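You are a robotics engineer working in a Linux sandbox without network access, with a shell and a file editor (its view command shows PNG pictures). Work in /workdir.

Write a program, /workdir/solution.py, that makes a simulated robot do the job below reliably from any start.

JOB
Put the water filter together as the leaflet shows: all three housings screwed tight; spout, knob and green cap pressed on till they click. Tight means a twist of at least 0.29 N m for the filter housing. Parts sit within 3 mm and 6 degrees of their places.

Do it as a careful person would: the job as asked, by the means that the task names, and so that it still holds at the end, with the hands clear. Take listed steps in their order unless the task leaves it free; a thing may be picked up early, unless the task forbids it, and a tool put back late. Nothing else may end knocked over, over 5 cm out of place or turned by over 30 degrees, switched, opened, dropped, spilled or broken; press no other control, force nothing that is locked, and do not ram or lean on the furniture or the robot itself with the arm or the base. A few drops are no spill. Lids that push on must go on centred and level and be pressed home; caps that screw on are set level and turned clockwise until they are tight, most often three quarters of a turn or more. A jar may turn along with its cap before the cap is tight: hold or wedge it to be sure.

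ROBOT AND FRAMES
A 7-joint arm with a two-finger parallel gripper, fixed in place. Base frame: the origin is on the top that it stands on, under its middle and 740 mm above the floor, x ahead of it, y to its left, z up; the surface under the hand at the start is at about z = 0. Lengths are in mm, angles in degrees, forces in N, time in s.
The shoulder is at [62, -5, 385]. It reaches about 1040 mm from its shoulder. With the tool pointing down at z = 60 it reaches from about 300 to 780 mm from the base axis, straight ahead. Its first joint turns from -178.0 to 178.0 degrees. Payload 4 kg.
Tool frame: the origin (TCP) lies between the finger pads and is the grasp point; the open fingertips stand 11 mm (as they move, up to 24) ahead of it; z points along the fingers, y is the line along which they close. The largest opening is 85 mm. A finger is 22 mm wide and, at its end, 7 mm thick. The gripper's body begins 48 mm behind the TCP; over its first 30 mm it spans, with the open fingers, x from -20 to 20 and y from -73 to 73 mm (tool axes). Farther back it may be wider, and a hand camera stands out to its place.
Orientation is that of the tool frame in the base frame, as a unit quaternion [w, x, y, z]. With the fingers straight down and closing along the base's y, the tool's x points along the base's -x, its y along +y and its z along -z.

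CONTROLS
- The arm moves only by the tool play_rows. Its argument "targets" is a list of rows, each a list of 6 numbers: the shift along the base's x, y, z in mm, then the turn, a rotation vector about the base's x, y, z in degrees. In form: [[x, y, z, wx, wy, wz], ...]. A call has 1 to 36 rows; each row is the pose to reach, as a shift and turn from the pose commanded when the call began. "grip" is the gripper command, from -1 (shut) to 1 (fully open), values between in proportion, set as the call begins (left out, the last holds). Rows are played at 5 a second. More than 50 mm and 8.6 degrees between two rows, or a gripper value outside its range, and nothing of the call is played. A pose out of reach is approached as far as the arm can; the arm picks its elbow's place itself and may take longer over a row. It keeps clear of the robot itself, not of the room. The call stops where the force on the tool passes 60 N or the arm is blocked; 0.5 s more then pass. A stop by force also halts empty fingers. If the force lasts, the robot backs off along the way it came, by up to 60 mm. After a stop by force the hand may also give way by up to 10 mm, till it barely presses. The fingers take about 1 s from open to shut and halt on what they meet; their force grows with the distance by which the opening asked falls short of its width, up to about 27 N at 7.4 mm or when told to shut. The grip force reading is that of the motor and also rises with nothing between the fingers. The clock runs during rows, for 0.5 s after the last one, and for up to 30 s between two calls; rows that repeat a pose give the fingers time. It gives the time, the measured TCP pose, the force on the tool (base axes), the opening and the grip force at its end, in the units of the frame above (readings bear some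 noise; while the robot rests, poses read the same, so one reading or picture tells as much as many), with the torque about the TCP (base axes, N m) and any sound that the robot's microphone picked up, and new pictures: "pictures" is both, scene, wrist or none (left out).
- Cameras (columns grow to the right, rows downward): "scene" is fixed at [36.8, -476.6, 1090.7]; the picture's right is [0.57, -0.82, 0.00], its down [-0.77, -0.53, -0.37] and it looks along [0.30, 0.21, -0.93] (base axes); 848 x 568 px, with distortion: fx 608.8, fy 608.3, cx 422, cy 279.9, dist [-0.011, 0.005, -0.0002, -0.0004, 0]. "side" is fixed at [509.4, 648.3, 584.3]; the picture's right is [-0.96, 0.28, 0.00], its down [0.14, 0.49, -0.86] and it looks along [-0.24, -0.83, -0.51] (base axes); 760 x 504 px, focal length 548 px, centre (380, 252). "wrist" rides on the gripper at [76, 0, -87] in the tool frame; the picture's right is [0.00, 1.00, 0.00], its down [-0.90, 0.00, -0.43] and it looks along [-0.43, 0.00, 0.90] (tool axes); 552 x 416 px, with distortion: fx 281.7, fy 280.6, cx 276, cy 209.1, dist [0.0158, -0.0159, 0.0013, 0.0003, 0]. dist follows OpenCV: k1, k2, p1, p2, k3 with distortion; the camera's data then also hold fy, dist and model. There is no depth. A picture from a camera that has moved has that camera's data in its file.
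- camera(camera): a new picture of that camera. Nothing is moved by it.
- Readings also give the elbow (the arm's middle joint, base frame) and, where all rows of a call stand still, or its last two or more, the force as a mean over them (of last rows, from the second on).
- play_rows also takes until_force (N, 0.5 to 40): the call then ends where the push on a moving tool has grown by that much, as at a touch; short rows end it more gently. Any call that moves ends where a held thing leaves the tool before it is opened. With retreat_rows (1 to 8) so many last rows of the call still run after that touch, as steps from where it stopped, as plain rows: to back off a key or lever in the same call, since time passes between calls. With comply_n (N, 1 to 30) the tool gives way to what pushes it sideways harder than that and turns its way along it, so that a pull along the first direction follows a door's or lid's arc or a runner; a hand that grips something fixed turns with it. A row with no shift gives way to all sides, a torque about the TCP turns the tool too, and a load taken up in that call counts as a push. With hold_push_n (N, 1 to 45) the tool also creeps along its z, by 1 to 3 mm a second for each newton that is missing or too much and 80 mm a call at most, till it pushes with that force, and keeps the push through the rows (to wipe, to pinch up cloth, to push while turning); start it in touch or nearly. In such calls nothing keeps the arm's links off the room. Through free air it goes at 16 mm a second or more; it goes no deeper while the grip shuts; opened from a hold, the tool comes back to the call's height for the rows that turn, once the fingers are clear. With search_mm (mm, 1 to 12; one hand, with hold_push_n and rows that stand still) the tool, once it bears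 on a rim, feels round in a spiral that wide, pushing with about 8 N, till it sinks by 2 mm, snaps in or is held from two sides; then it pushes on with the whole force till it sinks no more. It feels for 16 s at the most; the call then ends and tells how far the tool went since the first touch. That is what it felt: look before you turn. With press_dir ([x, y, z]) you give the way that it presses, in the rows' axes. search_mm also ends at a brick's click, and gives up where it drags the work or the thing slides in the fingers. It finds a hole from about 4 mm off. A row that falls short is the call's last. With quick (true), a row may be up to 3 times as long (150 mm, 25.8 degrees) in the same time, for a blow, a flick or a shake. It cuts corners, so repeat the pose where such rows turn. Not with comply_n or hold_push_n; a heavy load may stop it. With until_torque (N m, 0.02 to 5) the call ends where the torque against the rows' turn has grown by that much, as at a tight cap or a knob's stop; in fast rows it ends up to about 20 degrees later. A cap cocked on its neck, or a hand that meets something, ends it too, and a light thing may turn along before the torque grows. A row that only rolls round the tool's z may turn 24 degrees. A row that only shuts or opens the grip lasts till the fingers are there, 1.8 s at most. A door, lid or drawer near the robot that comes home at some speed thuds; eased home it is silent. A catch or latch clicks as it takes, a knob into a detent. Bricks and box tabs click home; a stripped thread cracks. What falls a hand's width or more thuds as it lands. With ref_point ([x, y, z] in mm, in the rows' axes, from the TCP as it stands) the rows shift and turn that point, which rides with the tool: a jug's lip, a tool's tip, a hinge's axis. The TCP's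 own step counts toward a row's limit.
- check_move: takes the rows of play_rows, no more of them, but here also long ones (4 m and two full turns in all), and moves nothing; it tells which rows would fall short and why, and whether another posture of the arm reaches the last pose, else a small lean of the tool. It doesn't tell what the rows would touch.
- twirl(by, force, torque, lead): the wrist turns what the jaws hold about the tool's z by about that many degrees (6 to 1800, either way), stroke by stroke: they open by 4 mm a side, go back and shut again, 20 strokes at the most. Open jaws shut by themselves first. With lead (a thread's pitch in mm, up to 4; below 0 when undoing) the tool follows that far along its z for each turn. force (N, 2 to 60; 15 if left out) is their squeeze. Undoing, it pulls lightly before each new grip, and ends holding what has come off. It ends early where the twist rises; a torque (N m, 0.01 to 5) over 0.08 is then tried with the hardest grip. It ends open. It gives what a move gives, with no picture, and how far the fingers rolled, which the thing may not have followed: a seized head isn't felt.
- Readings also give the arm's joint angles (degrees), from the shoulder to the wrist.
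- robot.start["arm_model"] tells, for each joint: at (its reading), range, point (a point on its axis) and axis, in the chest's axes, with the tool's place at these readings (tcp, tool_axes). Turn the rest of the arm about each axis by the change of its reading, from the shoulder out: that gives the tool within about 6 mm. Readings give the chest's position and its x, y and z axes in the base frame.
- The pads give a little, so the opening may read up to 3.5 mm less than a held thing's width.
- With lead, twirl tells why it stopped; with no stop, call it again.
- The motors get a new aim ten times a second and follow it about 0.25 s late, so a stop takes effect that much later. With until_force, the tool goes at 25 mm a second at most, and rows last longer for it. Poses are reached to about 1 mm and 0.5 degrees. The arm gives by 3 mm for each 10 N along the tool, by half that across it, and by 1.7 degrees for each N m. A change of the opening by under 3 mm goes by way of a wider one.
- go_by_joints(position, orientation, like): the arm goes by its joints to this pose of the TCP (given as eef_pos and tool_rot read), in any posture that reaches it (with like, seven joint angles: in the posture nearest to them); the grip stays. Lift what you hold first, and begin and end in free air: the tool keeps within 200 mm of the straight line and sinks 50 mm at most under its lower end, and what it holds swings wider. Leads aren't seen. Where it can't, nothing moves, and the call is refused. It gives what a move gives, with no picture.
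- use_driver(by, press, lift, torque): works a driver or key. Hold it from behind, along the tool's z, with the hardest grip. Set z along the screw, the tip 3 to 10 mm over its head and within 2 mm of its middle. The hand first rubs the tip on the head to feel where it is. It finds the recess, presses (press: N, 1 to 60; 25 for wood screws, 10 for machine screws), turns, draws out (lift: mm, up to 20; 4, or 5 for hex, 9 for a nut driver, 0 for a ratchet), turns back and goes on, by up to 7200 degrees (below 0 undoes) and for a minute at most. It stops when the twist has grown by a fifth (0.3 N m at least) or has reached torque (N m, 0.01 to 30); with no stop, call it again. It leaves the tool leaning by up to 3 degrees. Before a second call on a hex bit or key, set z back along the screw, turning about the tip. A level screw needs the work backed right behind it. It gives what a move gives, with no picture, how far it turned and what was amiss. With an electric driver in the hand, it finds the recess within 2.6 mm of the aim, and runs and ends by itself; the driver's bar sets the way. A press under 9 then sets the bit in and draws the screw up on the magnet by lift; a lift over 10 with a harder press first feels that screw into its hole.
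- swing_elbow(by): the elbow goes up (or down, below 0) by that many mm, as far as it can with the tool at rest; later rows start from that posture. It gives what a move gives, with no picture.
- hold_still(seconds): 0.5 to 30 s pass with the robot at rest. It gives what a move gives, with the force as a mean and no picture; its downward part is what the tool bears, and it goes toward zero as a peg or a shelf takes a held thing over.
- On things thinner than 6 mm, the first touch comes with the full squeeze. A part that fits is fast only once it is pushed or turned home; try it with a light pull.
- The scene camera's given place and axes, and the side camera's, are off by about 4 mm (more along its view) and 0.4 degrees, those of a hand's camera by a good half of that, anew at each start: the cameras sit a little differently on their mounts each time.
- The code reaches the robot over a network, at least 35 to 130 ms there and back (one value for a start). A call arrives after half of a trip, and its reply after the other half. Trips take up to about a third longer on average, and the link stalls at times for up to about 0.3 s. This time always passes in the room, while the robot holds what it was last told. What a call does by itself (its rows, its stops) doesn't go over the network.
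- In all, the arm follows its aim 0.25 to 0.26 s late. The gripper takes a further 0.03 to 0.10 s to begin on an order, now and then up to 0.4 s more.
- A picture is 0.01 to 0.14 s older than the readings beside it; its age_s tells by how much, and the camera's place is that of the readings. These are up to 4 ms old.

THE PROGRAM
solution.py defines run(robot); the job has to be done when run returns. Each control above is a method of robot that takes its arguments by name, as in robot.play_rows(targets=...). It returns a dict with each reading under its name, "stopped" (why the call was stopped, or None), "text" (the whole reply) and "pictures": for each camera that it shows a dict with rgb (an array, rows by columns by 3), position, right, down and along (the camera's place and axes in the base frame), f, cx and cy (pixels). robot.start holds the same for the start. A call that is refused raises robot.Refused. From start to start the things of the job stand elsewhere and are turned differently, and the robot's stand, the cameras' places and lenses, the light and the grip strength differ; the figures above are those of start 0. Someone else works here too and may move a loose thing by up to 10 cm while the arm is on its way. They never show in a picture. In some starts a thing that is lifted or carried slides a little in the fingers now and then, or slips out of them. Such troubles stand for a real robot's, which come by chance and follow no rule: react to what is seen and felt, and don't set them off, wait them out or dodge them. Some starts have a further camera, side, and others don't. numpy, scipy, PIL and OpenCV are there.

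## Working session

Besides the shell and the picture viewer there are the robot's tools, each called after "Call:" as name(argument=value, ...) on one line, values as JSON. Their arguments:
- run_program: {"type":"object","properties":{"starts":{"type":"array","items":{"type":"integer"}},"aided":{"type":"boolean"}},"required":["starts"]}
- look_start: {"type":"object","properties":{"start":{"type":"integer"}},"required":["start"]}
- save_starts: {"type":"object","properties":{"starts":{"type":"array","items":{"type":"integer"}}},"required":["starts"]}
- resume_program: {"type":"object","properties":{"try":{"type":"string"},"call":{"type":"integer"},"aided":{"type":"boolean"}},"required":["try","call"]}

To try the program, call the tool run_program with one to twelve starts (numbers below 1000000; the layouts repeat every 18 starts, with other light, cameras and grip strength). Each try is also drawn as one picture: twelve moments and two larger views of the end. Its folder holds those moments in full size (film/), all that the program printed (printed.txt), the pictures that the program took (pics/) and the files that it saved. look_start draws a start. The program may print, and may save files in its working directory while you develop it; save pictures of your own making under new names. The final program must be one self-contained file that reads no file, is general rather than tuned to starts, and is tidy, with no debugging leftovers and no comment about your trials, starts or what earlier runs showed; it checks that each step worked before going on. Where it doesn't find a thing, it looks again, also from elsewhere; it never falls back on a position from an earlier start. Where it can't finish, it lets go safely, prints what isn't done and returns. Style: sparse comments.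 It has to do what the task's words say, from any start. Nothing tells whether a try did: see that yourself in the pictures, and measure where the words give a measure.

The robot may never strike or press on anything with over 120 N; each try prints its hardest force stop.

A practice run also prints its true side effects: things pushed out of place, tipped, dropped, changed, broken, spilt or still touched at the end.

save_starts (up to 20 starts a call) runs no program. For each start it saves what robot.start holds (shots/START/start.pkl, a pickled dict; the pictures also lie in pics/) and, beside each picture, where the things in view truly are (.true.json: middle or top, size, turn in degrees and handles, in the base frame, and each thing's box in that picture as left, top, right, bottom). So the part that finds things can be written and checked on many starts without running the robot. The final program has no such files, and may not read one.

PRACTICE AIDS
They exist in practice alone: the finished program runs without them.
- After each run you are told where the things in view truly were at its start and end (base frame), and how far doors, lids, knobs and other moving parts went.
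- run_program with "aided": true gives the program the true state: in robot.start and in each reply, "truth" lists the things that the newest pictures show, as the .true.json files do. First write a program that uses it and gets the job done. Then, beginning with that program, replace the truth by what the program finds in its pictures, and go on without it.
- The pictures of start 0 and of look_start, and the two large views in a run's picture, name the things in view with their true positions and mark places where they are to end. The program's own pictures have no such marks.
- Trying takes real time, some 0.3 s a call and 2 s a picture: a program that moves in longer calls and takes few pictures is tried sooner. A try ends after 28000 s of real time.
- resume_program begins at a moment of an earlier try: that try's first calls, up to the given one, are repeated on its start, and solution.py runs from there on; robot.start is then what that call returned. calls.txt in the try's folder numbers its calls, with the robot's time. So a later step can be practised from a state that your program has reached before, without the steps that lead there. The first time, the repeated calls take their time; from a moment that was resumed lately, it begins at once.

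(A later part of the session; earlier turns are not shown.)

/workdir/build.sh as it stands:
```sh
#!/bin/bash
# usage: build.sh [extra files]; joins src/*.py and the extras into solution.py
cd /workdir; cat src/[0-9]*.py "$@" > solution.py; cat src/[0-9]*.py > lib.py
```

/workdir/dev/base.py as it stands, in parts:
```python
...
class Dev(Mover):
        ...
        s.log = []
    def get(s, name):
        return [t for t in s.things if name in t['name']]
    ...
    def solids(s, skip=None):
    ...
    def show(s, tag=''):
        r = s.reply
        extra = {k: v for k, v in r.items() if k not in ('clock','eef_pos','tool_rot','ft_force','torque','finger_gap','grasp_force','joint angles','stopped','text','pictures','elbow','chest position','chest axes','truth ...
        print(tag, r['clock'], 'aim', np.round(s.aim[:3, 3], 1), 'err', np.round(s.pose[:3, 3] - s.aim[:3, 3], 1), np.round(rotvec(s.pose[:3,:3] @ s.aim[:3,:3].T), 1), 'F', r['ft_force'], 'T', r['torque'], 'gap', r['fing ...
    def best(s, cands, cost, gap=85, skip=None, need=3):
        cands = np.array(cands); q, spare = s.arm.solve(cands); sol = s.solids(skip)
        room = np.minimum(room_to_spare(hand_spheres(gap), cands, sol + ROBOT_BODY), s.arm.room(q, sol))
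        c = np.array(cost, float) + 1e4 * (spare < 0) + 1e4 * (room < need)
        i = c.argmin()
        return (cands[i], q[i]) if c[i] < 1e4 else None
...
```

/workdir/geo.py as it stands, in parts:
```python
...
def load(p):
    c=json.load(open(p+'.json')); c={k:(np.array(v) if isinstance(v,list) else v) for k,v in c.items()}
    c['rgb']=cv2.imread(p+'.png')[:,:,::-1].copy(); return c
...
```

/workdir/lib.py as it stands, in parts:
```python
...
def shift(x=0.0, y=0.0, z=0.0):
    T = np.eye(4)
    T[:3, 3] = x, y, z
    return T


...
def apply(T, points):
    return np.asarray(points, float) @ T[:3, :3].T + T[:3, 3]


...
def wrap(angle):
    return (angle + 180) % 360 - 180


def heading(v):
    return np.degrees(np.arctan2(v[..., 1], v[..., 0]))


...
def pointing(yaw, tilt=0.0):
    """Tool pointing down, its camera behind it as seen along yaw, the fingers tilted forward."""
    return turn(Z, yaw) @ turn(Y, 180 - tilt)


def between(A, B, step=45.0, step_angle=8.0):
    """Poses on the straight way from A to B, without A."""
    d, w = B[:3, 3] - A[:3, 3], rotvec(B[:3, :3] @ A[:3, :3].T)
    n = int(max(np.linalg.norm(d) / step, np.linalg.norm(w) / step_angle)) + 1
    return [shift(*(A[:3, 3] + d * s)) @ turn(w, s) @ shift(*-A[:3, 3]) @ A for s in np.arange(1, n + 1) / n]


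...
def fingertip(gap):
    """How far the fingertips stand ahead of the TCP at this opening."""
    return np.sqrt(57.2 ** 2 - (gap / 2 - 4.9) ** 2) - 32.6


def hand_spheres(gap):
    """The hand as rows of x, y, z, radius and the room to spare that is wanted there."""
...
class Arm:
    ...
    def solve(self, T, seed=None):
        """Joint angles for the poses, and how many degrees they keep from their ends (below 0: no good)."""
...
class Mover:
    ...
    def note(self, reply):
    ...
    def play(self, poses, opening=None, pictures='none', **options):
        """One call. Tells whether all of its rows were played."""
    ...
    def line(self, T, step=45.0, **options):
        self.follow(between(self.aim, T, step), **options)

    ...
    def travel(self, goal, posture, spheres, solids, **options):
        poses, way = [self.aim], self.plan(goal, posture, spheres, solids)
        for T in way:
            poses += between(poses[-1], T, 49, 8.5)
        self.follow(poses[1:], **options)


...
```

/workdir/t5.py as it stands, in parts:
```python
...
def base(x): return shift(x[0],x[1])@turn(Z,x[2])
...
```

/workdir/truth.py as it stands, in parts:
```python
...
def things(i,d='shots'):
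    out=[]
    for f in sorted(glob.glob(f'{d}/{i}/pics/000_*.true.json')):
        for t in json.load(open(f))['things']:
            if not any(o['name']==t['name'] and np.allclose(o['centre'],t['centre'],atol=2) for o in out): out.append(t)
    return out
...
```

```bash
cd /workdir; cut -c1-260 runs/006_start5/printed.txt | head -60
```

```text
above vent cap 7.4 aim [  97.  -307.    69.5] err [-1.9 -0.5 -0.5] [ 0.2 -0.  -0.2] F [0.5, 0.7, -0.3] T [-0.02, 0.0, -0.02] gap 41.5 0.3 [-84.  43.  -1. 133.   5.   4.  75.] None 
      TEXT 
down 8.7 aim [  97.  -307.    28.5] err [-0.1  0.3 -0.2] [ 0.1 -0.  -0.2] F [-0.3, -0.3, -0.1] T [-0.03, 0.01, -0.02] gap 41.5 0.1 [-83.  51.   0. 132.   5.  -3.  75.] None 
      TEXT 
shut 10.3 aim [  97.  -307.    28.5] err [-0.2  0.3  0.1] [ 0.1 -0.  -0.2] F [-0.4, -0.4, 1.0] T [-0.03, 0.0, 0.0] gap 17.7 35.6 [-83.  51.   0. 132.   5.  -3.  75.] None {'mean force': [0.01, 0.14, 0.46]}
      TEXT mean force: [0.01, 0.14, 0.46]
lifted 11.5 aim [  97.  -307.    79.5] err [0.2 0.7 1.4] [ 0.1 -0.  -0.2] F [-0.1, 0.1, 0.5] T [0.0, 0.0, -0.04] gap 17.7 35.8 [-84.  41.  -1. 133.   6.   6.  74.] None 
      TEXT 
over place 16.3 aim [307.6  96.9  90.5] err [ 0.5  0.6 -0.8] [-0.3 -0.  -0.3] F [-1.0, -0.4, -0.1] T [0.0, 0.0, 0.0] gap 17.7 36.0 [ 21.  39.  -1. 141.  40.   1.  40.] None 
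      TEXT 
lowered 18.8 aim [307.5  97.2  69.8] err [0. 0. 0.] [0. 0. 0.] F [-0.6, -0.3, 1.7] T [-0.02, 0.01, -0.01] gap 17.7 36.0 [ 25.  43.   5. 141.  39.  -5.  40.] stopped in row 9: the force on the tool changed by as much as was asked; the commanded pose now lies on
      TEXT stopped in row 9: the force on the tool changed by as much as was asked; the commanded pose now lies on the row's line, as far along as the tool got
      height over seat 1.3
push 8 {'search_mm': 4} 21.1 aim [307.3  96.9  70. ] err [0. 0. 0.] [0. 0. 0.] F [-0.2, 0.0, 0.1] T [0.05, 0.01, 0.04] gap 17.7 35.7 [ 25.  43.   5. 141.  39.  -5.  40.] stopped in row 8: it sank and bears again, or is held from two sides; the commanded pose i
      TEXT mean force: [-0.68, -0.14, 7.56] | the tool went since the first touch: [-0.2, -0.3, 0.5] | stopped in row 8: it sank and bears again, or is held from two sides; the commanded pose is now the measured one
      height over seat [-0.3 -0.   1.5]
push 15 {} 23.3 aim [307.2  97.2  68.6] err [0. 0. 0.] [0. 0. 0.] F [-1.9, -0.9, 14.8] T [0.03, 0.08, 0.04] gap 17.7 36.2 [ 25.  43.   5. 141.  39.  -5.  40.] None {'mean force': [-1.42, -0.82, 13.49], 'heard': 'snap'}
      TEXT mean force: [-1.42, -0.82, 13.49] | heard: snap
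      height over seat [-0.4  0.3  0.1]
push 25 {} 25.5 aim [307.1  97.   64.3] err [0. 0. 0.] [0. 0. 0.] F [-2.4, -1.0, 23.0] T [0.0, 0.1, 0.04] gap 17.7 35.4 [ 26.  44.   6. 141.  39.  -7.  41.] None {'mean force': [-2.13, -0.88, 21.47]}
      TEXT mean force: [-2.13, -0.88, 21.47]
      height over seat [-0.5  0.1 -4.2]
push 35 {} 27.6 aim [307.1  97.   64.3] err [0. 0. 0.] [0. 0. 0.] F [-2.7, 1.4, 34.6] T [0.02, 0.19, -0.01] gap 17.7 35.7 [ 26.  44.   6. 141.  39.  -7.  41.] None {'mean force': [-3.26, 1.37, 34.11]}
      TEXT mean force: [-3.26, 1.37, 34.11]
      height over seat [-0.5  0.1 -4.2]
open 29.9 aim [307.1  97.   64.3] err [0.1 0.5 1. ] [0. 0. 0.] F [-1.0, 0.4, -1.1] T [0.03, -0.01, -0.01] gap 32.3 0.1 [ 26.  44.   6. 141.  39.  -6.  41.] None {'mean force': [-0.09, 0.13, 0.16]}
      TEXT mean force: [-0.09, 0.13, 0.16]
left 30.8 aim [307.1  97.  104.3] err [  1.6  -0.3 -12.2] [ 0.  -0.2  0.1] F [0.1, -0.2, 0.2] T [0.01, 0.0, -0.03] gap 32.3 0.1 [ 20.  38.  -1. 141.  40.   1.  40.] None 
      TEXT 
      TRUTH [('vent cap', [307.0, 98.0, 49.0], 0, [41.0, 56.0])]
above flow knob 38.1 aim [ 256. -474.   74.] err [  0.2  -0.6 -11.2] [0.2 0.1 0.2] F [0.4, 0.0, 0.5] T [-0.06, -0.01, 0.01] gap 50.6 0.1 [-64.  54.   6.  92.  -8.  34.  87.] None 
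      TEXT 
down 39.5 aim [ 256. -474.   28.] err [ 0.  -2.5 -7.5] [0.2 0.1 0.2] F [-2.1, 3.5, 10.6] T [0.1, 0.0, -0.03] gap 51.1 3.3 [-65.  59.   5.  91.  -8.  30.  87.] None 
      TEXT 
shut 41.5 aim [ 256. -474.   28.] err [ 0.6 -3.4 -4.1] [-0.1 -0.   0.1] F [-1.0, 3.1, 15.1] T [0.21, 0.12, 0.02] gap 25.8 35.0 [-65.  58.   5.  92.  -8.  30.  87.] None {'mean force': [-1.46, 2.93, 14.53]}
      TEXT mean force: [-1.46, 2.93, 14.53]
lifted 42.7 aim [ 256. -474.   84.] err [  1.3  -1.2 -12.4] [0.1 0.  0.1] F [-0.2, 0.2, 0.8] T [0.02, 0.04, 0.0] gap 25.8 34.2 [-64.  53.   5.  92.  -7.  35.  86.] None 
      TEXT 
over place 46.6 aim [312.4 -90.2  90. ] err [  0.4   1.5 -12.6] [0.1 0.2 0.1] F [1.3, -0.6, 0.3] T [0.01, 0.0, -0.02] gap 25.8 34.7 [-20.  41.   0. 140.   7.  -1.  73.] None 
      TEXT 
lowered 48.6 aim [312.1 -89.9  64.4] err [0. 0. 0.] [0. 0. 0.] F [-0.4, -0.1, -0.8] T [0.01, 0.04, 0.0] gap 25.8 34.5 [-19.  44.   1. 140.   8.  -4.  73.] stopped in row 7: the force on the tool changed by as much as was asked; the commanded pose now lies on t
      TEXT heard: snap | stopped in row 7: the force on the tool changed by as much as was asked; the commanded pose now lies on the row's line, as far along as the tool got
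      height over seat -3.6
push 8 {'search_mm': 4} 55.4 aim [312.  -89.7  64.2] err [0. 0. 0.] [0. 0. 0.] F [-0.6, -0.1, 0.9] T [0.07, 0.03, -0.01] gap 25.8 34.4 [-18.  44.   1. 141.   8.  -5.  72.] stopped in row 8: it sank and bears again, or is held from two sides; the commanded pose
      TEXT mean force: [-1.87, 0.48, 7.78] | the tool went since the first touch: [0.0, 0.2, -0.1] | stopped in row 8: it sank and bears again, or is held from two sides; the commanded pose is now the measured one
      height over seat [-0.4  0.5 -3.8]
push 15 {} 57.6 aim [312.  -89.7  64.2] err [0. 0. 0.] [0. 0. 0.] F [-1.3, 0.2, 14.4] T [0.09, 0.07, -0.06] gap 25.8 34.2 [-19.  44.   1. 141.   8.  -5.  72.] None {'mean force': [-0.74, 0.0, 14.23]}
      TEXT mean force: [-0.74, 0.0, 14.23]
      height over seat [-0.4  0.5 -3.8]
push 25 {} 59.8 aim [312.  -89.8  64.1] err [0. 0. 0.] [0. 0. 0.] F [-1.8, 0.1, 24.4] T [0.15, 0.13, -0.02] gap 25.8 34.9 [-19.  44.   1. 141.   8.  -5.  72.] None {'mean force': [-1.69, 0.28, 24.16]}
      TEXT mean force: [-1.69, 0.28, 24.16]
      height over seat [-0.4  0.4 -3.9]
push 35 {} 61.9 aim [312.1 -89.8  64. ] err [0. 0. 0.] [0. 0. 0.] F [-2.1, 0.5, 32.4] T [0.21, 0.19, -0.04] gap 25.8 33.7 [-19.  44.   1. 141.   8.  -5.  72.] None {'mean force': [-1.88, 0.4, 33.7]}
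      TEXT mean force: [-1.88, 0.4, 33.7]
      height over seat [-0.3  0.4 -4. ]
open 63.6 aim [312.1 -89.8  64. ] err [-0.2  0.1  0. ] [-0.2  0.  -0. ] F [0.1, -1.3, 0.1] T [-0.02, 0.0, -0.02] gap 39.9 0.1 [-19.  44.   1. 141.   8.  -5.  72.] None {'mean force': [0.01, -0.21, 0.31], 'heard': 'pop'}
      TEXT mean force: [0.01, -0.21, 0.31] | heard: pop
left 64.5 aim [312.1 -89.8 104. ] err [ -0.5  -0.1 -13.3] [-0.2  0.  -0. ] F [-0.3, 0.6, -0.4] T [-0.04, 0.02, 0.0] gap 39.9 0.0 [-20.  38.   0. 141.   8.   1.  71.] None 
      TEXT 
      TRUTH [('flow knob', [312.0, -90.0, 50.0], 0, [40.0, 60.0])]
```

```bash
cd /workdir; cat > dev/e2.py <<'E'
def run(robot):
    m = Dev(robot)
    bt = m.get('base')[0]
    B = m.T(bt, 0) @ shift(y=-9.5)
    def say(tag):
        m.show(tag)
    def goto(T, q, gap, skip, extra=None, **o):
        sp = hand_spheres(gap)
        if extra is not None and len(extra): sp = np.vstack([sp, extra])
        m.travel(T, q, sp, m.solids(skip), **o)
    def settle(**o):
        goal = m.aim
        m.play([goal] * 2, **o); say('settled'); m.aim = m.pose
    def pick(t, width, z_tip, open_by=24, yaw=None):
        P = np.array(t['centre'], float); az = heading(P - (60, 0, 0))
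        zt = z_tip + fingertip(width)
        yaws = np.arange(-180, 180, 10) if yaw is None else wrap(np.array(yaw) - az)
        c = [shift(P[0], P[1], zt) @ pointing(az + y) for y in yaws]
        T, q = m.best(c, np.abs(np.abs(yaws) - 100), width + open_by, t, need=1)
        up = shift(z=t['foot_top_z'][1] - z_tip + 30) @ T
        goto(up, m.arm.solve(up, q)[0][0], width + open_by, None, opening=width + open_by); say('above ' + t['name'])
        settle(pictures='wrist')
        m.line(T, 20); say('down')
        m.play([T] * 2, 0); say('shut')
        m.line(shift(z=t['foot_top_z'][1] - z_tip + 40) @ T); say('lifted')
        return zt - t['foot_top_z'][0]
    def carry(t, xy, z_foot, held, width, clear):
        P = apply(B, (*xy, 0)); az = heading(P - (60, 0, 0))
        yaws = np.arange(-180, 180, 10)
        c = [shift(P[0], P[1], z_foot + held) @ pointing(az + y) for y in yaws]
        m.things.remove(bt)
        T, q = m.best(c, np.abs(np.abs(yaws) - 100), width + 10, t, need=1)
        m.things.append(bt)
        up = shift(z=clear) @ T
        extra = np.array([(0, 0, held - k, width / 2, 3) for k in np.arange(width / 2, t['size'][2] + 1, 12)])
        goto(up, m.arm.solve(up, q)[0][0], width, t, extra); say('over place')
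        settle(pictures='wrist'); m.line(up)
        t['centre'] = [P[0], P[1], z_foot + t['size'][2] / 2]; t['foot_top_z'] = [z_foot, z_foot + t['size'][2]]
        return T
    def lower(T, force, extra=3, step=1.5):
        m.play(between(m.aim, shift(z=-extra) @ T, step)[:36], until_force=force); say(f'lowered {force}')
        print('      height over seat', np.round(m.pose[:3, 3] - T[:3, 3], 1))
    def pull(force):
        z = m.pose[2, 3]
        m.play(between(m.aim, shift(z=6) @ m.aim, 0.4), until_force=force); say(f'pulled {force}'); print('      rose', m.pose[2, 3] - z)
    def push(T, n, **o):
        m.play([m.aim] * 8, hold_push_n=n, **o); m.aim = m.pose; say(f'push {n} {o}')
        print('      height over seat', np.round(m.pose[:3, 3] - T[:3, 3], 1))
    def leave(width, up=40):
        m.play([m.aim] * 2, width + 14); say('open')
        m.line(shift(z=up) @ m.aim, pictures='wrist'); say('left'); settle()
        print('      TRUTH', [(x['name'], x['centre'], x['tilt'], x['foot_top_z']) for x in m.T_last if np.hypot(*(np.array(x['centre'][:2]) - m.aim[:2, 3])) < 35])
    for name, xy, w in (('vent', (-65, -44), 18), ('knob', (122, -36), 26)):
        t = m.get(name)[0]
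        held = pick(t, w, t['foot_top_z'][0] + 4)
        T = carry(t, xy, 40, held, w, 22)
        lower(T, 2.5, 1, 1)
        for f in (5, 8, 11, 14): lower(T, f, 7, 0.4)
        for f in (2, 4, 6, 9): pull(f)
        lower(T, 16, 7, 0.6)
        leave(w)
    necks = [(-108, 14), (-22, 14), (64, 14)]
    for t, xy in zip(m.get('ring'), necks):
        held = pick(t, 58, 9, 16, yaw=[0, 180] if xy[0] < 0 else None)
        T = carry(t, xy, 40, held, 58, 25)
        lower(shift(z=4) @ T, 3, 0)
        leave(58)
    for name, xy in zip(('sediment', 'carbon', 'mineral'), necks):
        t = m.get(name)[0]
        held = pick(t, 35, t['foot_top_z'][1] - 32)
        T = carry(t, xy, 40, held, 35, 30)
        lower(T, 3)
        lower(T, 10, 6, 0.6)
        leave(35, 50)
    for t, xy in zip(m.get('stopper'), necks):
        held = pick(t, 26, t['foot_top_z'][0] + 8)
        T = carry(t, xy, 125.5, held, 26, 18)
        lower(T, 3)
        lower(T, 8, 6, 0.6)
        lower(T, 14, 8, 0.6)
        leave(26)
E
python3 - <<'E'
s=open('/workdir/dev/base.py').read()
s=s.replace("""    def get(s, name):""","""    def note(s, reply):
        if reply.get('truth'): s.T_last = reply['truth']
        return super().note(reply)
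    def get(s, name):""")
s=s.replace("np.round(r['joint angles']), r['stopped'], extra","np.round(r['joint angles']), (r['stopped'] or '')[:50], extra")
open('/workdir/dev/base.py','w').write(s)
E
./build.sh dev/base.py dev/e2.py
```

```text
(no output)
```

Call:
run_program(starts=[5], aided=true)

```text
start 5: the program crashed; ended at 112 s after 43 calls; force stops 0; side effects: none; picture: runs/007_start5/film.png
truly, at the start (base frame, mm): water filter base middle [360.0, 31.0, 29.0], turned -91.0 degrees; sealing ring middle [219.0, 476.0, 14.0], turned -90.0 degrees; sediment cartridge middle [234.0, 220.0, 46.0], turned 160.0 degrees; cartridge stopper middle [359.0, 400.0, 12.0], turned 12.0 degrees; sealing ring middle [219.0, 395.0, 14.0], turned -90.0 degrees; carbon cartridge middle [318.0, 332.0, 50.0], turned -157.0 degrees; cartridge stopper middle [518.0, 368.0, 8.0], turned 155.0 degrees; sealing ring middle [219.0, 314.0, 14.0], turned -90.0 degrees; mineral cartridge middle [443.0, 227.0, 46.0], turned 142.0 degrees; cartridge stopper middle [151.0, 453.0, 8.0], turned -51.0 degrees; filter housing middle [407.0, -216.0, 64.0], turned -4.0 degrees; filter housing middle [412.0, -336.0, 64.0], turned -75.0 degrees; filter housing middle [575.0, -232.0, 60.0], turned -163.0 degrees; filter spout middle [305.0, -255.0, 74.0], turned -90.0 degrees; flow knob middle [256.0, -474.0, 10.0], turned 119.0 degrees; vent cap middle [97.0, -307.0, 7.0], turned -155.0 degrees
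truly, at the end (base frame, mm): water filter base middle [360.0, 31.0, 29.0], turned -91.0 degrees; sealing ring middle [219.0, 476.0, 14.0], turned -90.0 degrees; sediment cartridge middle [234.0, 220.0, 46.0], turned 160.0 degrees; cartridge stopper middle [359.0, 400.0, 12.0], turned 12.0 degrees; sealing ring middle [219.0, 395.0, 14.0], turned -90.0 degrees; carbon cartridge middle [318.0, 332.0, 50.0], turned -157.0 degrees; cartridge stopper middle [518.0, 368.0, 8.0], turned 155.0 degrees; sealing ring middle [219.0, 314.0, 14.0], turned -90.0 degrees; mineral cartridge middle [443.0, 227.0, 46.0], turned 142.0 degrees; cartridge stopper middle [151.0, 453.0, 8.0], turned -51.0 degrees; filter housing middle [407.0, -216.0, 64.0], turned -4.0 degrees; filter housing middle [412.0, -336.0, 64.0], turned -75.0 degrees; filter housing middle [575.0, -232.0, 60.0], turned -163.0 degrees; filter spout middle [305.0, -255.0, 74.0], turned -90.0 degrees; flow knob middle [312.0, -90.0, 52.0], turned 168.0 degrees; vent cap middle [307.0, 97.0, 47.0], turned -54.0 degrees
 78. ] err [0. 0. 0.] [0. 0. 0.] F [0.9, -0.2, 1.9] T [0.02, 0.0, -0.03] gap 25.8 35.6 [-20.  41.   0. 140.   8.  -2.  73.] stopped in row 16: the force on the tool changed b {'stopped in row 16': "the force on the tool changed by as much as was asked; the commanded pose now lies on the row's line, as far along as the tool got"}
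      height over seat [ 0.4 -2.3 10. ]
pulled 2 89.3 aim [312.8 -92.5  84. ] err [ 0.  -0.1 -1. ] [0. 0. 0.] F [-0.4, -0.2, 0.3] T [0.01, 0.0, 0.03] gap 25.8 36.1 [-21.  40.  -0. 140.   8.  -1.  73.]  
      rose 5.0
pulled 4 93.1 aim [312.8 -92.5  90. ] err [-0.5  0.2  0. ] [0. 0. 0.] F [0.0, 0.1, -0.1] T [0.03, 0.02, 0.0] gap 25.8 36.3 [-21.  39.  -0. 140.   8.   1.  73.]  
      rose 7.0
pulled 6 96.9 aim [312.8 -92.5  96. ] err [-0.6  0.2  0.3] [0. 0. 0.] F [0.0, 0.4, -0.8] T [0.01, 0.01, -0.02] gap 25.8 36.3 [-21.  37.  -1. 140.   8.   2.  73.]  
      rose 6.299999999999997
pulled 9 100.7 aim [312.8 -92.5 102. ] err [-0.4  0.1 -0.6] [0. 0. 0.] F [-0.5, -0.2, -0.7] T [-0.04, 0.02, 0.01] gap 25.8 36.0 [-21.  36.  -1. 140.   8.   3.  73.]  
      rose 5.1000000000000085
lowered 16 108.4 aim [312.6 -91.3  80.6] err [-0.1  0.2 -0.7] [-0.3  0.4  0.1] F [-0.1, 0.5, -0.1] T [-0.03, 0.0, -0.02] gap 25.8 35.9 [-19.  41.   1. 140.   8.  -1.  72.]  
      height over seat [ 0.1 -0.9 11.9]
open 109.6 aim [312.6 -91.3  80.6] err [-0.1  0.2 -0.8] [-0.3  0.4  0.1] F [0.5, 0.0, 0.9] T [0.02, 0.0, 0.01] gap 40.3 0.0 [-19.  41.   1. 140.   8.  -1.  72.]  {'mean force': [0.11, 0.05, 0.08]}
left 110.6 aim [312.6 -91.3 120.6] err [-0.3 -1.5 -0.2] [ 0.   0.3 -0. ] F [0.1, 0.1, 0.3] T [-0.03, -0.07, 0.0] gap 40.3 0.2 [-22.  32.  -2. 139.   8.   9.  73.]  
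settled 111.5 aim [312.6 -91.3 120.6] err [-0.2 -1.2 -0. ] [0.  0.3 0.1] F [0.6, -0.1, -0.8] T [-0.03, 0.0, -0.02] gap 40.3 0.0 [-22.  32.  -2. 139.   8.   9.  73.]  {'mean force': [-0.1, -0.11, -0.28]}
      TRUTH [('flow knob', [312.0, -90.0, 52.0], 0, [42.0, 62.0])]
Traceback (most recent call last):
  File "solution.py", line 554, in run
    held = pick(t, 58, 9, 16, yaw=[0, 180] if xy[0] < 0 else None)
  File "solution.py", line 509, in pick
    T, q = m.best(c, np.abs(np.abs(yaws) - 100), width + open_by, t, need=1)
    ^^^^
TypeError: cannot unpack non-iterable NoneType object
```

```bash
cd /workdir; cut -c1-260 runs/007_start5/printed.txt | grep -v -E '^(settled|down|lifted|above|over place)' | sed -E 's/aim \[[^]]*\] //; s/T \[[^]]*\]//; s/stopped in row ([0-9]+): the force.*ch/row\1/'
```

```text
shut 11.3 err [ 0.9 -0.7  0.7] [-0.2  0.3  0.3] F [0.5, -0.3, 0.3]  gap 17.5 35.6 [-82.  50.   1. 132.   5.  -3.  75.]  {'mean force': [-0.24, 0.04, 0.17]}
lowered 2.5 23.4 err [0. 0. 0.] [0. 0. 0.] F [0.5, 0.7, 1.3]  gap 17.5 35.8 [ 23.  41.   3. 141.  40.  -3.  41.] row18anged
      height over seat [ 0.6 -0.4  9.5]
lowered 5 25.6 err [0. 0. 0.] [0. 0. 0.] F [0.3, 1.9, 0.8]  gap 17.5 36.1 [ 24.  41.   3. 141.  40.  -3.  41.] row8anged b
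      height over seat [0.1 0.3 8.5]
lowered 8 27.7 err [0. 0. 0.] [0. 0. 0.] F [-0.4, 0.7, 0.9]  gap 17.5 35.7 [ 23.  41.   2. 141.  40.  -3.  41.] row8anged 
      height over seat [ 0.1 -0.1  8.4]
lowered 11 33.5 err [0. 0. 0.] [0. 0. 0.] F [-1.2, 1.6, 0.3]  gap 17.5 35.6 [ 24.  43.   4. 141.  40.  -5.  41.] row26anged b {'heard': 'snap', 'stopped in row 26': "the force on
      height over seat [-0.8  1.1  0.8]
lowered 14 36.8 err [0. 0. 0.] [0. 0. 0.] F [0.4, 0.7, 0.1]  gap 17.5 35.8 [ 25.  43.   4. 141.  39.  -5.  41.] row14anged
      height over seat [-0.8  1.2  0.6]
pulled 2 37.5 err [0. 0. 0.] [0. 0. 0.] F [-1.2, 1.9, 1.3]  gap 17.5 35.8 [ 24.  43.   4. 141.  40.  -5.  41.] row1anged b
      rose 0.0
pulled 4 39.1 err [0. 0. 0.] [0. 0. 0.] F [-0.5, 1.2, 4.4]  gap 17.5 35.5 [ 25.  43.   5. 141.  39.  -4.  40.] row5anged by {'heard': 'pop', 'stopped in row 5': "the force on the t
      rose 0.7000000000000028
pulled 6 42.9 err [ 0.  -0.5 -2. ] [0. 0. 0.] F [-0.7, 1.2, 0.4]  gap 17.5 36.0 [ 24.  42.   4. 141.  39.  -3.  40.]  
      rose 4.0
pulled 9 46.7 err [-0.7 -0.9 -1. ] [0. 0. 0.] F [-0.3, -0.4, -0.2]  gap 17.5 36.0 [ 23.  40.   2. 141.  39.  -2.  40.]  
      rose 7.0
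lowered 16 52.3 err [0. 0. 0.] [0. 0. 0.] F [-0.9, 2.2, 0.9]  gap 17.7 35.5 [ 24.  43.   4. 141.  40.  -5.  41.] row25anged b {'heard': 'snap', 'stopped in row 25': "the force o
      height over seat [-0.9  1.1  0.3]
open 53.5 err [ 1.1 -1.6  0.2] [ 0.  -0.   0.2] F [0.4, 0.4, 0.2]  gap 32.1 0.0 [ 24.  43.   4. 141.  40.  -5.  41.]  {'mean force': [0.11, 0.51, 0.39]}
left 54.5 err [ 2.2 -1.5  0.9] [ 0.  -0.   0.2] F [0.2, 0.9, 0.5]  gap 32.1 0.1 [ 14.  35.  -8. 140.  40.   7.  41.]  
      TRUTH [('vent cap', [307.0, 97.0, 47.0], 0, [40.0, 55.0])]
shut 64.5 err [0.5 0.3 0.1] [-0.1 -0.  -0.3] F [1.0, -0.7, 0.6]  gap 25.8 35.6 [-64.  58.   6.  93. -10.  30.  88.]  {'mean force': [-0.04, 0.08, -0.11]}
lowered 2.5 74.8 err [0. 0. 0.] [0. 0. 0.] F [-0.2, -0.1, 0.2]  gap 25.8 36.1 [-20.  41.   0. 140.   7.  -2.  74.] row13ang
      height over seat [ 1.4 -1.6 10.3]
lowered 5 76.6 err [0. 0. 0.] [0. 0. 0.] F [0.6, -0.3, -0.6]  gap 25.8 36.0 [-20.  41.   0. 140.   7.  -2.  74.] row6anged 
      height over seat [ 1.1 -1.8 10.3]
lowered 8 79.0 err [0. 0. 0.] [0. 0. 0.] F [-1.6, 0.1, 1.6]  gap 25.8 35.8 [-20.  41.   0. 140.   7.  -2.  74.] row9anged 
      height over seat [ 0.5 -2.4 10.2]
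lowered 11 81.8 err [0. 0. 0.] [0. 0. 0.] F [0.1, 0.3, 0.7]  gap 25.8 36.4 [-20.  41.   0. 140.   7.  -2.  74.] row11anged b
      height over seat [ 0.6 -1.9 10.2]
lowered 14 85.6 err [0. 0. 0.] [0. 0. 0.] F [0.9, -0.2, 1.9]  gap 25.8 35.6 [-20.  41.   0. 140.   8.  -2.  73.] row16anged
      height over seat [ 0.4 -2.3 10. ]
pulled 2 89.3 err [ 0.  -0.1 -1. ] [0. 0. 0.] F [-0.4, -0.2, 0.3]  gap 25.8 36.1 [-21.  40.  -0. 140.   8.  -1.  73.]  
      rose 5.0
pulled 4 93.1 err [-0.5  0.2  0. ] [0. 0. 0.] F [0.0, 0.1, -0.1]  gap 25.8 36.3 [-21.  39.  -0. 140.   8.   1.  73.]  
      rose 7.0
pulled 6 96.9 err [-0.6  0.2  0.3] [0. 0. 0.] F [0.0, 0.4, -0.8]  gap 25.8 36.3 [-21.  37.  -1. 140.   8.   2.  73.]  
      rose 6.299999999999997
pulled 9 100.7 err [-0.4  0.1 -0.6] [0. 0. 0.] F [-0.5, -0.2, -0.7]  gap 25.8 36.0 [-21.  36.  -1. 140.   8.   3.  73.]  
      rose 5.1000000000000085
lowered 16 108.4 err [-0.1  0.2 -0.7] [-0.3  0.4  0.1] F [-0.1, 0.5, -0.1]  gap 25.8 35.9 [-19.  41.   1. 140.   8.  -1.  72.]  
      height over seat [ 0.1 -0.9 11.9]
open 109.6 err [-0.1  0.2 -0.8] [-0.3  0.4  0.1] F [0.5, 0.0, 0.9]  gap 40.3 0.0 [-19.  41.   1. 140.   8.  -1.  72.]  {'mean force': [0.11, 0.05, 0.08]}
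left 110.6 err [-0.3 -1.5 -0.2] [ 0.   0.3 -0. ] F [0.1, 0.1, 0.3]  gap 40.3 0.2 [-22.  32.  -2. 139.   8.   9.  73.]  
      TRUTH [('flow knob', [312.0, -90.0, 52.0], 0, [42.0, 62.0])]
Traceback (most recent call last):
  File "solution.py", line 554, in run
    held = pick(t, 58, 9, 16, yaw=[0, 180] if xy[0] < 0 else None)
  File "solution.py", line 509, in pick
    T, q = m.best(c, np.abs(np.abs(yaws) - 100), width + open_by, t, need=1)
    ^^^^
TypeError: cannot unpack non-iterable NoneType object
```

```bash
cd /workdir; cut -c1-260 runs/007_start5/printed.txt | grep -E '^(settled|down|lifted|above|over place|shut|left|open)' | sed -E 's/T \[[^]]*\]//; s/F \[[^]]*\]//' | cut -c1-150; cat runs/007_start5/calls.txt | head -20 | cut -c1-200; python3 - <<'E'
import pickle
s=pickle.load(open('shots/5/start.pkl','rb'))
print(s['text'][:3000]); print(s.keys())
E
```

```text
above vent cap 7.4 aim [  97.  -307.    69.5] err [-1.7 -0.3 -0.3] [ 0.2 -0.  -0.2]   gap 41.5 0.3 [-84.  43.  -1. 133.   5.   4.  76.]  
settled 8.3 aim [  97.  -307.    69.5] err [-1.6 -0.6  0. ] [ 0.1 -0.1 -0.2]   gap 41.5 0.0 [-84.  43.  -1. 133.   5.   4.  75.]  {'mean force': [0.02
down 9.7 aim [  97.  -307.    28.5] err [ 1.4 -0.4  0.5] [ 0.1 -0.1  0.3]   gap 41.5 0.0 [-83.  50.   0. 132.   5.  -3.  75.]  
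shut 11.3 aim [  97.  -307.    28.5] err [ 0.9 -0.7  0.7] [-0.2  0.3  0.3]   gap 17.5 35.6 [-82.  50.   1. 132.   5.  -3.  75.]  {'mean force': [-0.24
lifted 12.4 aim [  97.  -307.    79.5] err [0.8 0.8 0.3] [-0.2  0.3  0.3]   gap 17.5 35.9 [-83.  41.  -0. 133.   6.   6.  74.]  
over place 17.3 aim [307.6  96.9  90.5] err [ 0.7  0.9 -1.8] [-0.1 -0.2 -0.2]   gap 17.5 35.5 [ 21.  39.  -0. 141.  40.   1.  40.]  
settled 18.2 aim [307.6  96.9  90.5] err [ 0.7  0.9 -1.9] [-0.1 -0.2 -0.2]   gap 17.5 35.6 [ 21.  39.  -0. 141.  39.   1.  40.]  {'mean force': [0.15,
open 53.5 aim [306.7  98.   68.8] err [ 1.1 -1.6  0.2] [ 0.  -0.   0.2]   gap 32.1 0.0 [ 24.  43.   4. 141.  40.  -5.  41.]  {'mean force': [0.11, 0.5
left 54.5 aim [306.7  98.  108.8] err [ 2.2 -1.5  0.9] [ 0.  -0.   0.2]   gap 32.1 0.1 [ 14.  35.  -8. 140.  40.   7.  41.]  
settled 55.4 aim [306.7  98.  108.8] err [ 2.1 -1.5  0.6] [ 0.  -0.   0.2]   gap 32.1 0.0 [ 14.  35.  -8. 140.  40.   7.  41.]  {'mean force': [0.16, 
above flow knob 60.5 aim [ 256. -474.   74.] err [-1.6  0.3  0.6] [-0.1 -0.  -0.3]   gap 50.5 0.0 [-64.  52.   7.  93.  -9.  35.  88.]  
settled 61.5 aim [ 256. -474.   74.] err [-1.3  0.4  0.9] [-0.1 -0.  -0.3]   gap 50.5 0.1 [-64.  52.   7.  93.  -9.  35.  88.]  {'mean force': [0.01, 
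down 62.9 aim [ 256. -474.   28.] err [ 0.5  0.3 -0.1] [-0.1 -0.  -0.3]   gap 50.5 0.0 [-64.  58.   6.  93. -10.  30.  88.]  
shut 64.5 aim [ 256. -474.   28.] err [0.5 0.3 0.1] [-0.1 -0.  -0.3]   gap 25.8 35.6 [-64.  58.   6.  93. -10.  30.  88.]  {'mean force': [-0.04, 0.08
lifted 65.6 aim [ 256. -474.   84.] err [-0.1 -1.1 -0.5] [-0.1 -0.  -0.3]   gap 25.8 35.6 [-64.  51.   6.  93.  -8.  36.  87.]  
over place 69.6 aim [312.4 -90.2  90. ] err [-0.5  1.9 -0. ] [-0.3  0.2 -0.2]   gap 25.8 35.8 [-19.  38.   0. 140.   6.   1.  73.]  
settled 70.6 aim [312.4 -90.2  90. ] err [-0.3  1.6  0.1] [-0.2  0.1 -0.3]   gap 25.8 35.7 [-19.  38.   0. 140.   6.   1.  73.]  {'mean force': [-0.26
open 109.6 aim [312.6 -91.3  80.6] err [-0.1  0.2 -0.8] [-0.3  0.4  0.1]   gap 40.3 0.0 [-19.  41.   1. 140.   8.  -1.  72.]  {'mean force': [0.11, 0.
left 110.6 aim [312.6 -91.3 120.6] err [-0.3 -1.5 -0.2] [ 0.   0.3 -0. ]   gap 40.3 0.2 [-22.  32.  -2. 139.   8.   9.  73.]  
settled 111.5 aim [312.6 -91.3 120.6] err [-0.2 -1.2 -0. ] [0.  0.3 0.1]   gap 40.3 0.0 [-22.  32.  -2. 139.   8.   9.  73.]  {'mean force': [-0.1, -0
1 4.8 s play_rows
2 7.4 s play_rows
3 8.3 s play_rows
4 9.7 s play_rows
5 11.3 s play_rows
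6 12.4 s play_rows
7 17.3 s play_rows
8 18.2 s play_rows
9 19.2 s play_rows
10 23.4 s play_rows
11 25.6 s play_rows
12 27.7 s play_rows
13 33.5 s play_rows
14 36.8 s play_rows
15 37.5 s play_rows
16 39.1 s play_rows
17 42.9 s play_rows
18 46.7 s play_rows
19 52.3 s play_rows
20 53.5 s play_rows
clock: 0.0
eef_pos: [530.7, -166.8, 258.9]
tool_rot: [0.0, -0.001, 1.0, 0.0]
ft_force: [1.0, -0.9, 0.5]
torque: [0.0, -0.01, 0.01]
finger_gap: 85.1
grasp_force: 0.2
joint angles: [4.4, 37.5, 39.8, 89.5, -26.1, 62.5, -138.2]
elbow: [316.8, 11.7, 715.7]
chest position: [0.1, 0.0, 384.6]
chest axes: [[1.0, 0.0004, 0.0], [-0.0004, 1.0, 0.0], [0.0, 0.0, 1.0]]
dict_keys(['stopped', 'text', 'clock', 'eef_pos', 'tool_rot', 'ft_force', 'torque', 'finger_gap', 'grasp_force', 'joint angles', 'elbow', 'chest position', 'chest axes', 'pictures', 'arm_model'])
```

```bash
cd /workdir; cat > dev/e3.py <<'E'
def quat(T):
    x, y, z, w = Rotation.from_matrix(T[:3, :3]).as_quat(); return [w, x, y, z]
def run(robot):
    m = Dev(robot)
    def gbj(T):
        q, sp = m.arm.solve(T); t0 = m.reply['clock']
        try:
            m.note(robot.go_by_joints(position=T[:3, 3].tolist(), orientation=quat(T), like=q[0].tolist())); m.aim = T
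        except robot.Refused as e:
            print('refused', e); return
        m.show('gbj'); print('   wanted', np.round(q[0]), 'took', m.reply['clock'] - t0, m.reply['text'][-200:].replace('\n', ' | '))
        m.play([T] * 2); m.show('still')
    gbj(shift(380, 0, 300) @ pointing(90))
    gbj(shift(380, 0, 300) @ pointing(-90))
    gbj(shift(300, 300, 300) @ pointing(45 + 120))
    gbj(shift(330, -100, 220) @ pointing(90))
    T = m.aim
    for axis in (X, Y, Z):
        for d in (.5, 1, 1.5, 2, 3, 2.5, 2, 1.5, 1, .5, 0, -1):
            m.play([shift(*axis * d) @ T]); print(axis, d, np.round(m.pose[:3, 3] - T[:3, 3], 1), m.joints)
        m.play([T])
    for k in range(3):
        m.play([shift(*np.array([np.cos(a), np.sin(a), np.sin(a * .5)]) * r) @ T for a, r in zip(np.arange(12) * np.pi / 2, np.linspace(3, 0, 12))] + [T]); m.show('dither')
        m.play([shift(z=-10) @ T] * 2); m.show('down')
        m.line(shift(20, 20 * k - 20, 0) @ T); m.line(T); m.show('back')
E
./build.sh dev/base.py dev/e3.py
```

```text
(no output)
```

Call:
run_program(starts=[5], aided=true)

```text
start 5: the program ran to its end; ended at 77 s after 59 calls; force stops 0; side effects: none; picture: runs/008_start5/film.png
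truly, at the start (base frame, mm): water filter base middle [360.0, 31.0, 29.0], turned -91.0 degrees; sealing ring middle [219.0, 476.0, 14.0], turned -90.0 degrees; sediment cartridge middle [234.0, 220.0, 46.0], turned 160.0 degrees; cartridge stopper middle [359.0, 400.0, 12.0], turned 12.0 degrees; sealing ring middle [219.0, 395.0, 14.0], turned -90.0 degrees; carbon cartridge middle [318.0, 332.0, 50.0], turned -157.0 degrees; cartridge stopper middle [518.0, 368.0, 8.0], turned 155.0 degrees; sealing ring middle [219.0, 314.0, 14.0], turned -90.0 degrees; mineral cartridge middle [443.0, 227.0, 46.0], turned 142.0 degrees; cartridge stopper middle [151.0, 453.0, 8.0], turned -51.0 degrees; filter housing middle [407.0, -216.0, 64.0], turned -4.0 degrees; filter housing middle [412.0, -336.0, 64.0], turned -75.0 degrees; filter housing middle [575.0, -232.0, 60.0], turned -163.0 degrees; filter spout middle [305.0, -255.0, 74.0], turned -90.0 degrees; flow knob middle [256.0, -474.0, 10.0], turned 119.0 degrees; vent cap middle [97.0, -307.0, 7.0], turned -155.0 degrees
truly, at the end (base frame, mm): water filter base middle [360.0, 31.0, 29.0], turned -91.0 degrees; sealing ring middle [219.0, 476.0, 14.0], turned -90.0 degrees; sediment cartridge middle [234.0, 220.0, 46.0], turned 160.0 degrees; cartridge stopper middle [359.0, 400.0, 12.0], turned 12.0 degrees; sealing ring middle [219.0, 395.0, 14.0], turned -90.0 degrees; carbon cartridge middle [318.0, 332.0, 50.0], turned -157.0 degrees; cartridge stopper middle [518.0, 368.0, 8.0], turned 155.0 degrees; sealing ring middle [219.0, 314.0, 14.0], turned -90.0 degrees; mineral cartridge middle [443.0, 227.0, 46.0], turned 142.0 degrees; cartridge stopper middle [151.0, 453.0, 8.0], turned -51.0 degrees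; filter housing middle [407.0, -216.0, 64.0], turned -4.0 degrees; filter housing middle [412.0, -336.0, 64.0], turned -75.0 degrees; filter housing middle [575.0, -232.0, 60.0], turned -163.0 degrees; filter spout middle [305.0, -255.0, 74.0], turned -90.0 degrees; flow knob middle [256.0, -474.0, 10.0], turned 119.0 degrees; vent cap middle [97.0, -307.0, 7.0], turned -155.0 degrees
.5]
[0. 1. 0.] 0 [ 0.1  0.4 -0.2] [-19.3  15.5   1.5 130.6  -0.8  34.  -68.5]
[0. 1. 0.] -1 [-0.1 -1.2 -0.2] [-19.5  15.5   1.6 130.5  -0.8  34.  -68.1]
[0. 0. 1.] 0.5 [ 0.1  0.1 -0.4] [-19.3  15.5   1.6 130.6  -0.8  34.  -68.4]
[0. 0. 1.] 1 [0.3 0.4 0.8] [-19.3  15.4   1.6 130.5  -0.8  34.2 -68.5]
[0. 0. 1.] 1.5 [0.  0.1 1.7] [-19.3  15.2   1.6 130.4  -0.8  34.5 -68.5]
[0. 0. 1.] 2 [0.  0.1 1.6] [-19.3  15.2   1.6 130.4  -0.8  34.4 -68.5]
[0. 0. 1.] 3 [0.  0.3 2.9] [-19.2  15.1   1.6 130.3  -0.8  34.7 -68.5]
[0. 0. 1.] 2.5 [-0.1  0.3  2.8] [-19.2  15.1   1.6 130.3  -0.8  34.7 -68.5]
[0. 0. 1.] 2 [-0.1  0.3  2.8] [-19.3  15.1   1.6 130.3  -0.8  34.7 -68.5]
[0. 0. 1.] 1.5 [0.  0.1 1.7] [-19.2  15.3   1.6 130.4  -0.8  34.4 -68.4]
[0. 0. 1.] 1 [0.1 0.1 0.6] [-19.3  15.4   1.6 130.5  -0.8  34.2 -68.4]
[0. 0. 1.] 0.5 [0.  0.2 0.7] [-19.3  15.4   1.6 130.5  -0.8  34.2 -68.4]
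[0. 0. 1.] 0 [0.  0.2 0.7] [-19.3  15.4   1.6 130.5  -0.8  34.2 -68.4]
[0. 0. 1.] -1 [ 0.4  0.1 -1.1] [-19.3  15.6   1.6 130.5  -0.8  33.9 -68.4]
dither 62.3 aim [ 330. -100.  220.] err [0.2 0.6 0.3] [-0.  -0.   0.2] F [-0.4, -0.2, 0.4] T [0.01, 0.0, 0.03] gap 85.1 0.1 [-19.  15.   2. 131.  -1.  34. -68.]  
down 63.3 aim [ 330. -100.  210.] err [ 0.1 -0.2  0.8] [-0.  -0.   0.2] F [0.6, 0.4, 0.2] T [0.0, 0.01, 0.0] gap 85.1 0.1 [-19.  17.   2. 131.  -1.  32. -68.]  
back 65.2 aim [ 330. -100.  220.] err [ 0.2 -1.4  2.1] [-0.  -0.   0.2] F [0.6, -0.8, 0.8] T [-0.02, -0.01, -0.02] gap 85.1 0.2 [-19.  15.   2. 130.  -1.  34. -68.]  
dither 68.4 aim [ 330. -100.  220.] err [ 0.2 -0.1 -0.1] [-0.  -0.   0.2] F [0.1, -0.7, 0.2] T [-0.01, 0.01, 0.0] gap 85.1 0.0 [-19.  16.   2. 131.  -1.  34. -68.]  
down 69.4 aim [ 330. -100.  210.] err [ 0.3 -0.1  0.3] [0.1 0.1 0.2] F [0.8, -0.1, 0.2] T [0.02, 0.0, 0.04] gap 85.1 0.1 [-19.  17.   2. 131.  -1.  32. -68.]  
back 71.3 aim [ 330. -100.  220.] err [1.5 0.1 0.4] [-0.  -0.   0.2] F [1.1, 0.1, 0.6] T [-0.02, -0.01, 0.03] gap 85.1 0.0 [-18.  16.   2. 130.  -1.  34. -68.]  
dither 74.5 aim [ 330. -100.  220.] err [ 0.1  0.1 -0.2] [0.1 0.1 0.2] F [-0.3, -0.3, -0.8] T [-0.03, 0.0, -0.02] gap 85.1 0.0 [-18.  16.   3. 131.  -1.  34. -68.]  
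down 75.4 aim [ 330. -100.  210.] err [ 0.3 -0.1  0.1] [0.1 0.1 0.2] F [0.8, -0.3, 0.1] T [-0.02, 0.02, 0.02] gap 85.1 0.1 [-18.  17.   3. 131.  -2.  32. -68.]  
back 77.4 aim [ 330. -100.  220.] err [ 0.3 -0.4 -0.2] [ 0.2 -0.   0.2] F [0.1, -0.1, 0.7] T [0.03, 0.02, -0.02] gap 85.1 0.2 [-18.  16.   3. 131.  -2.  34. -67.]
```

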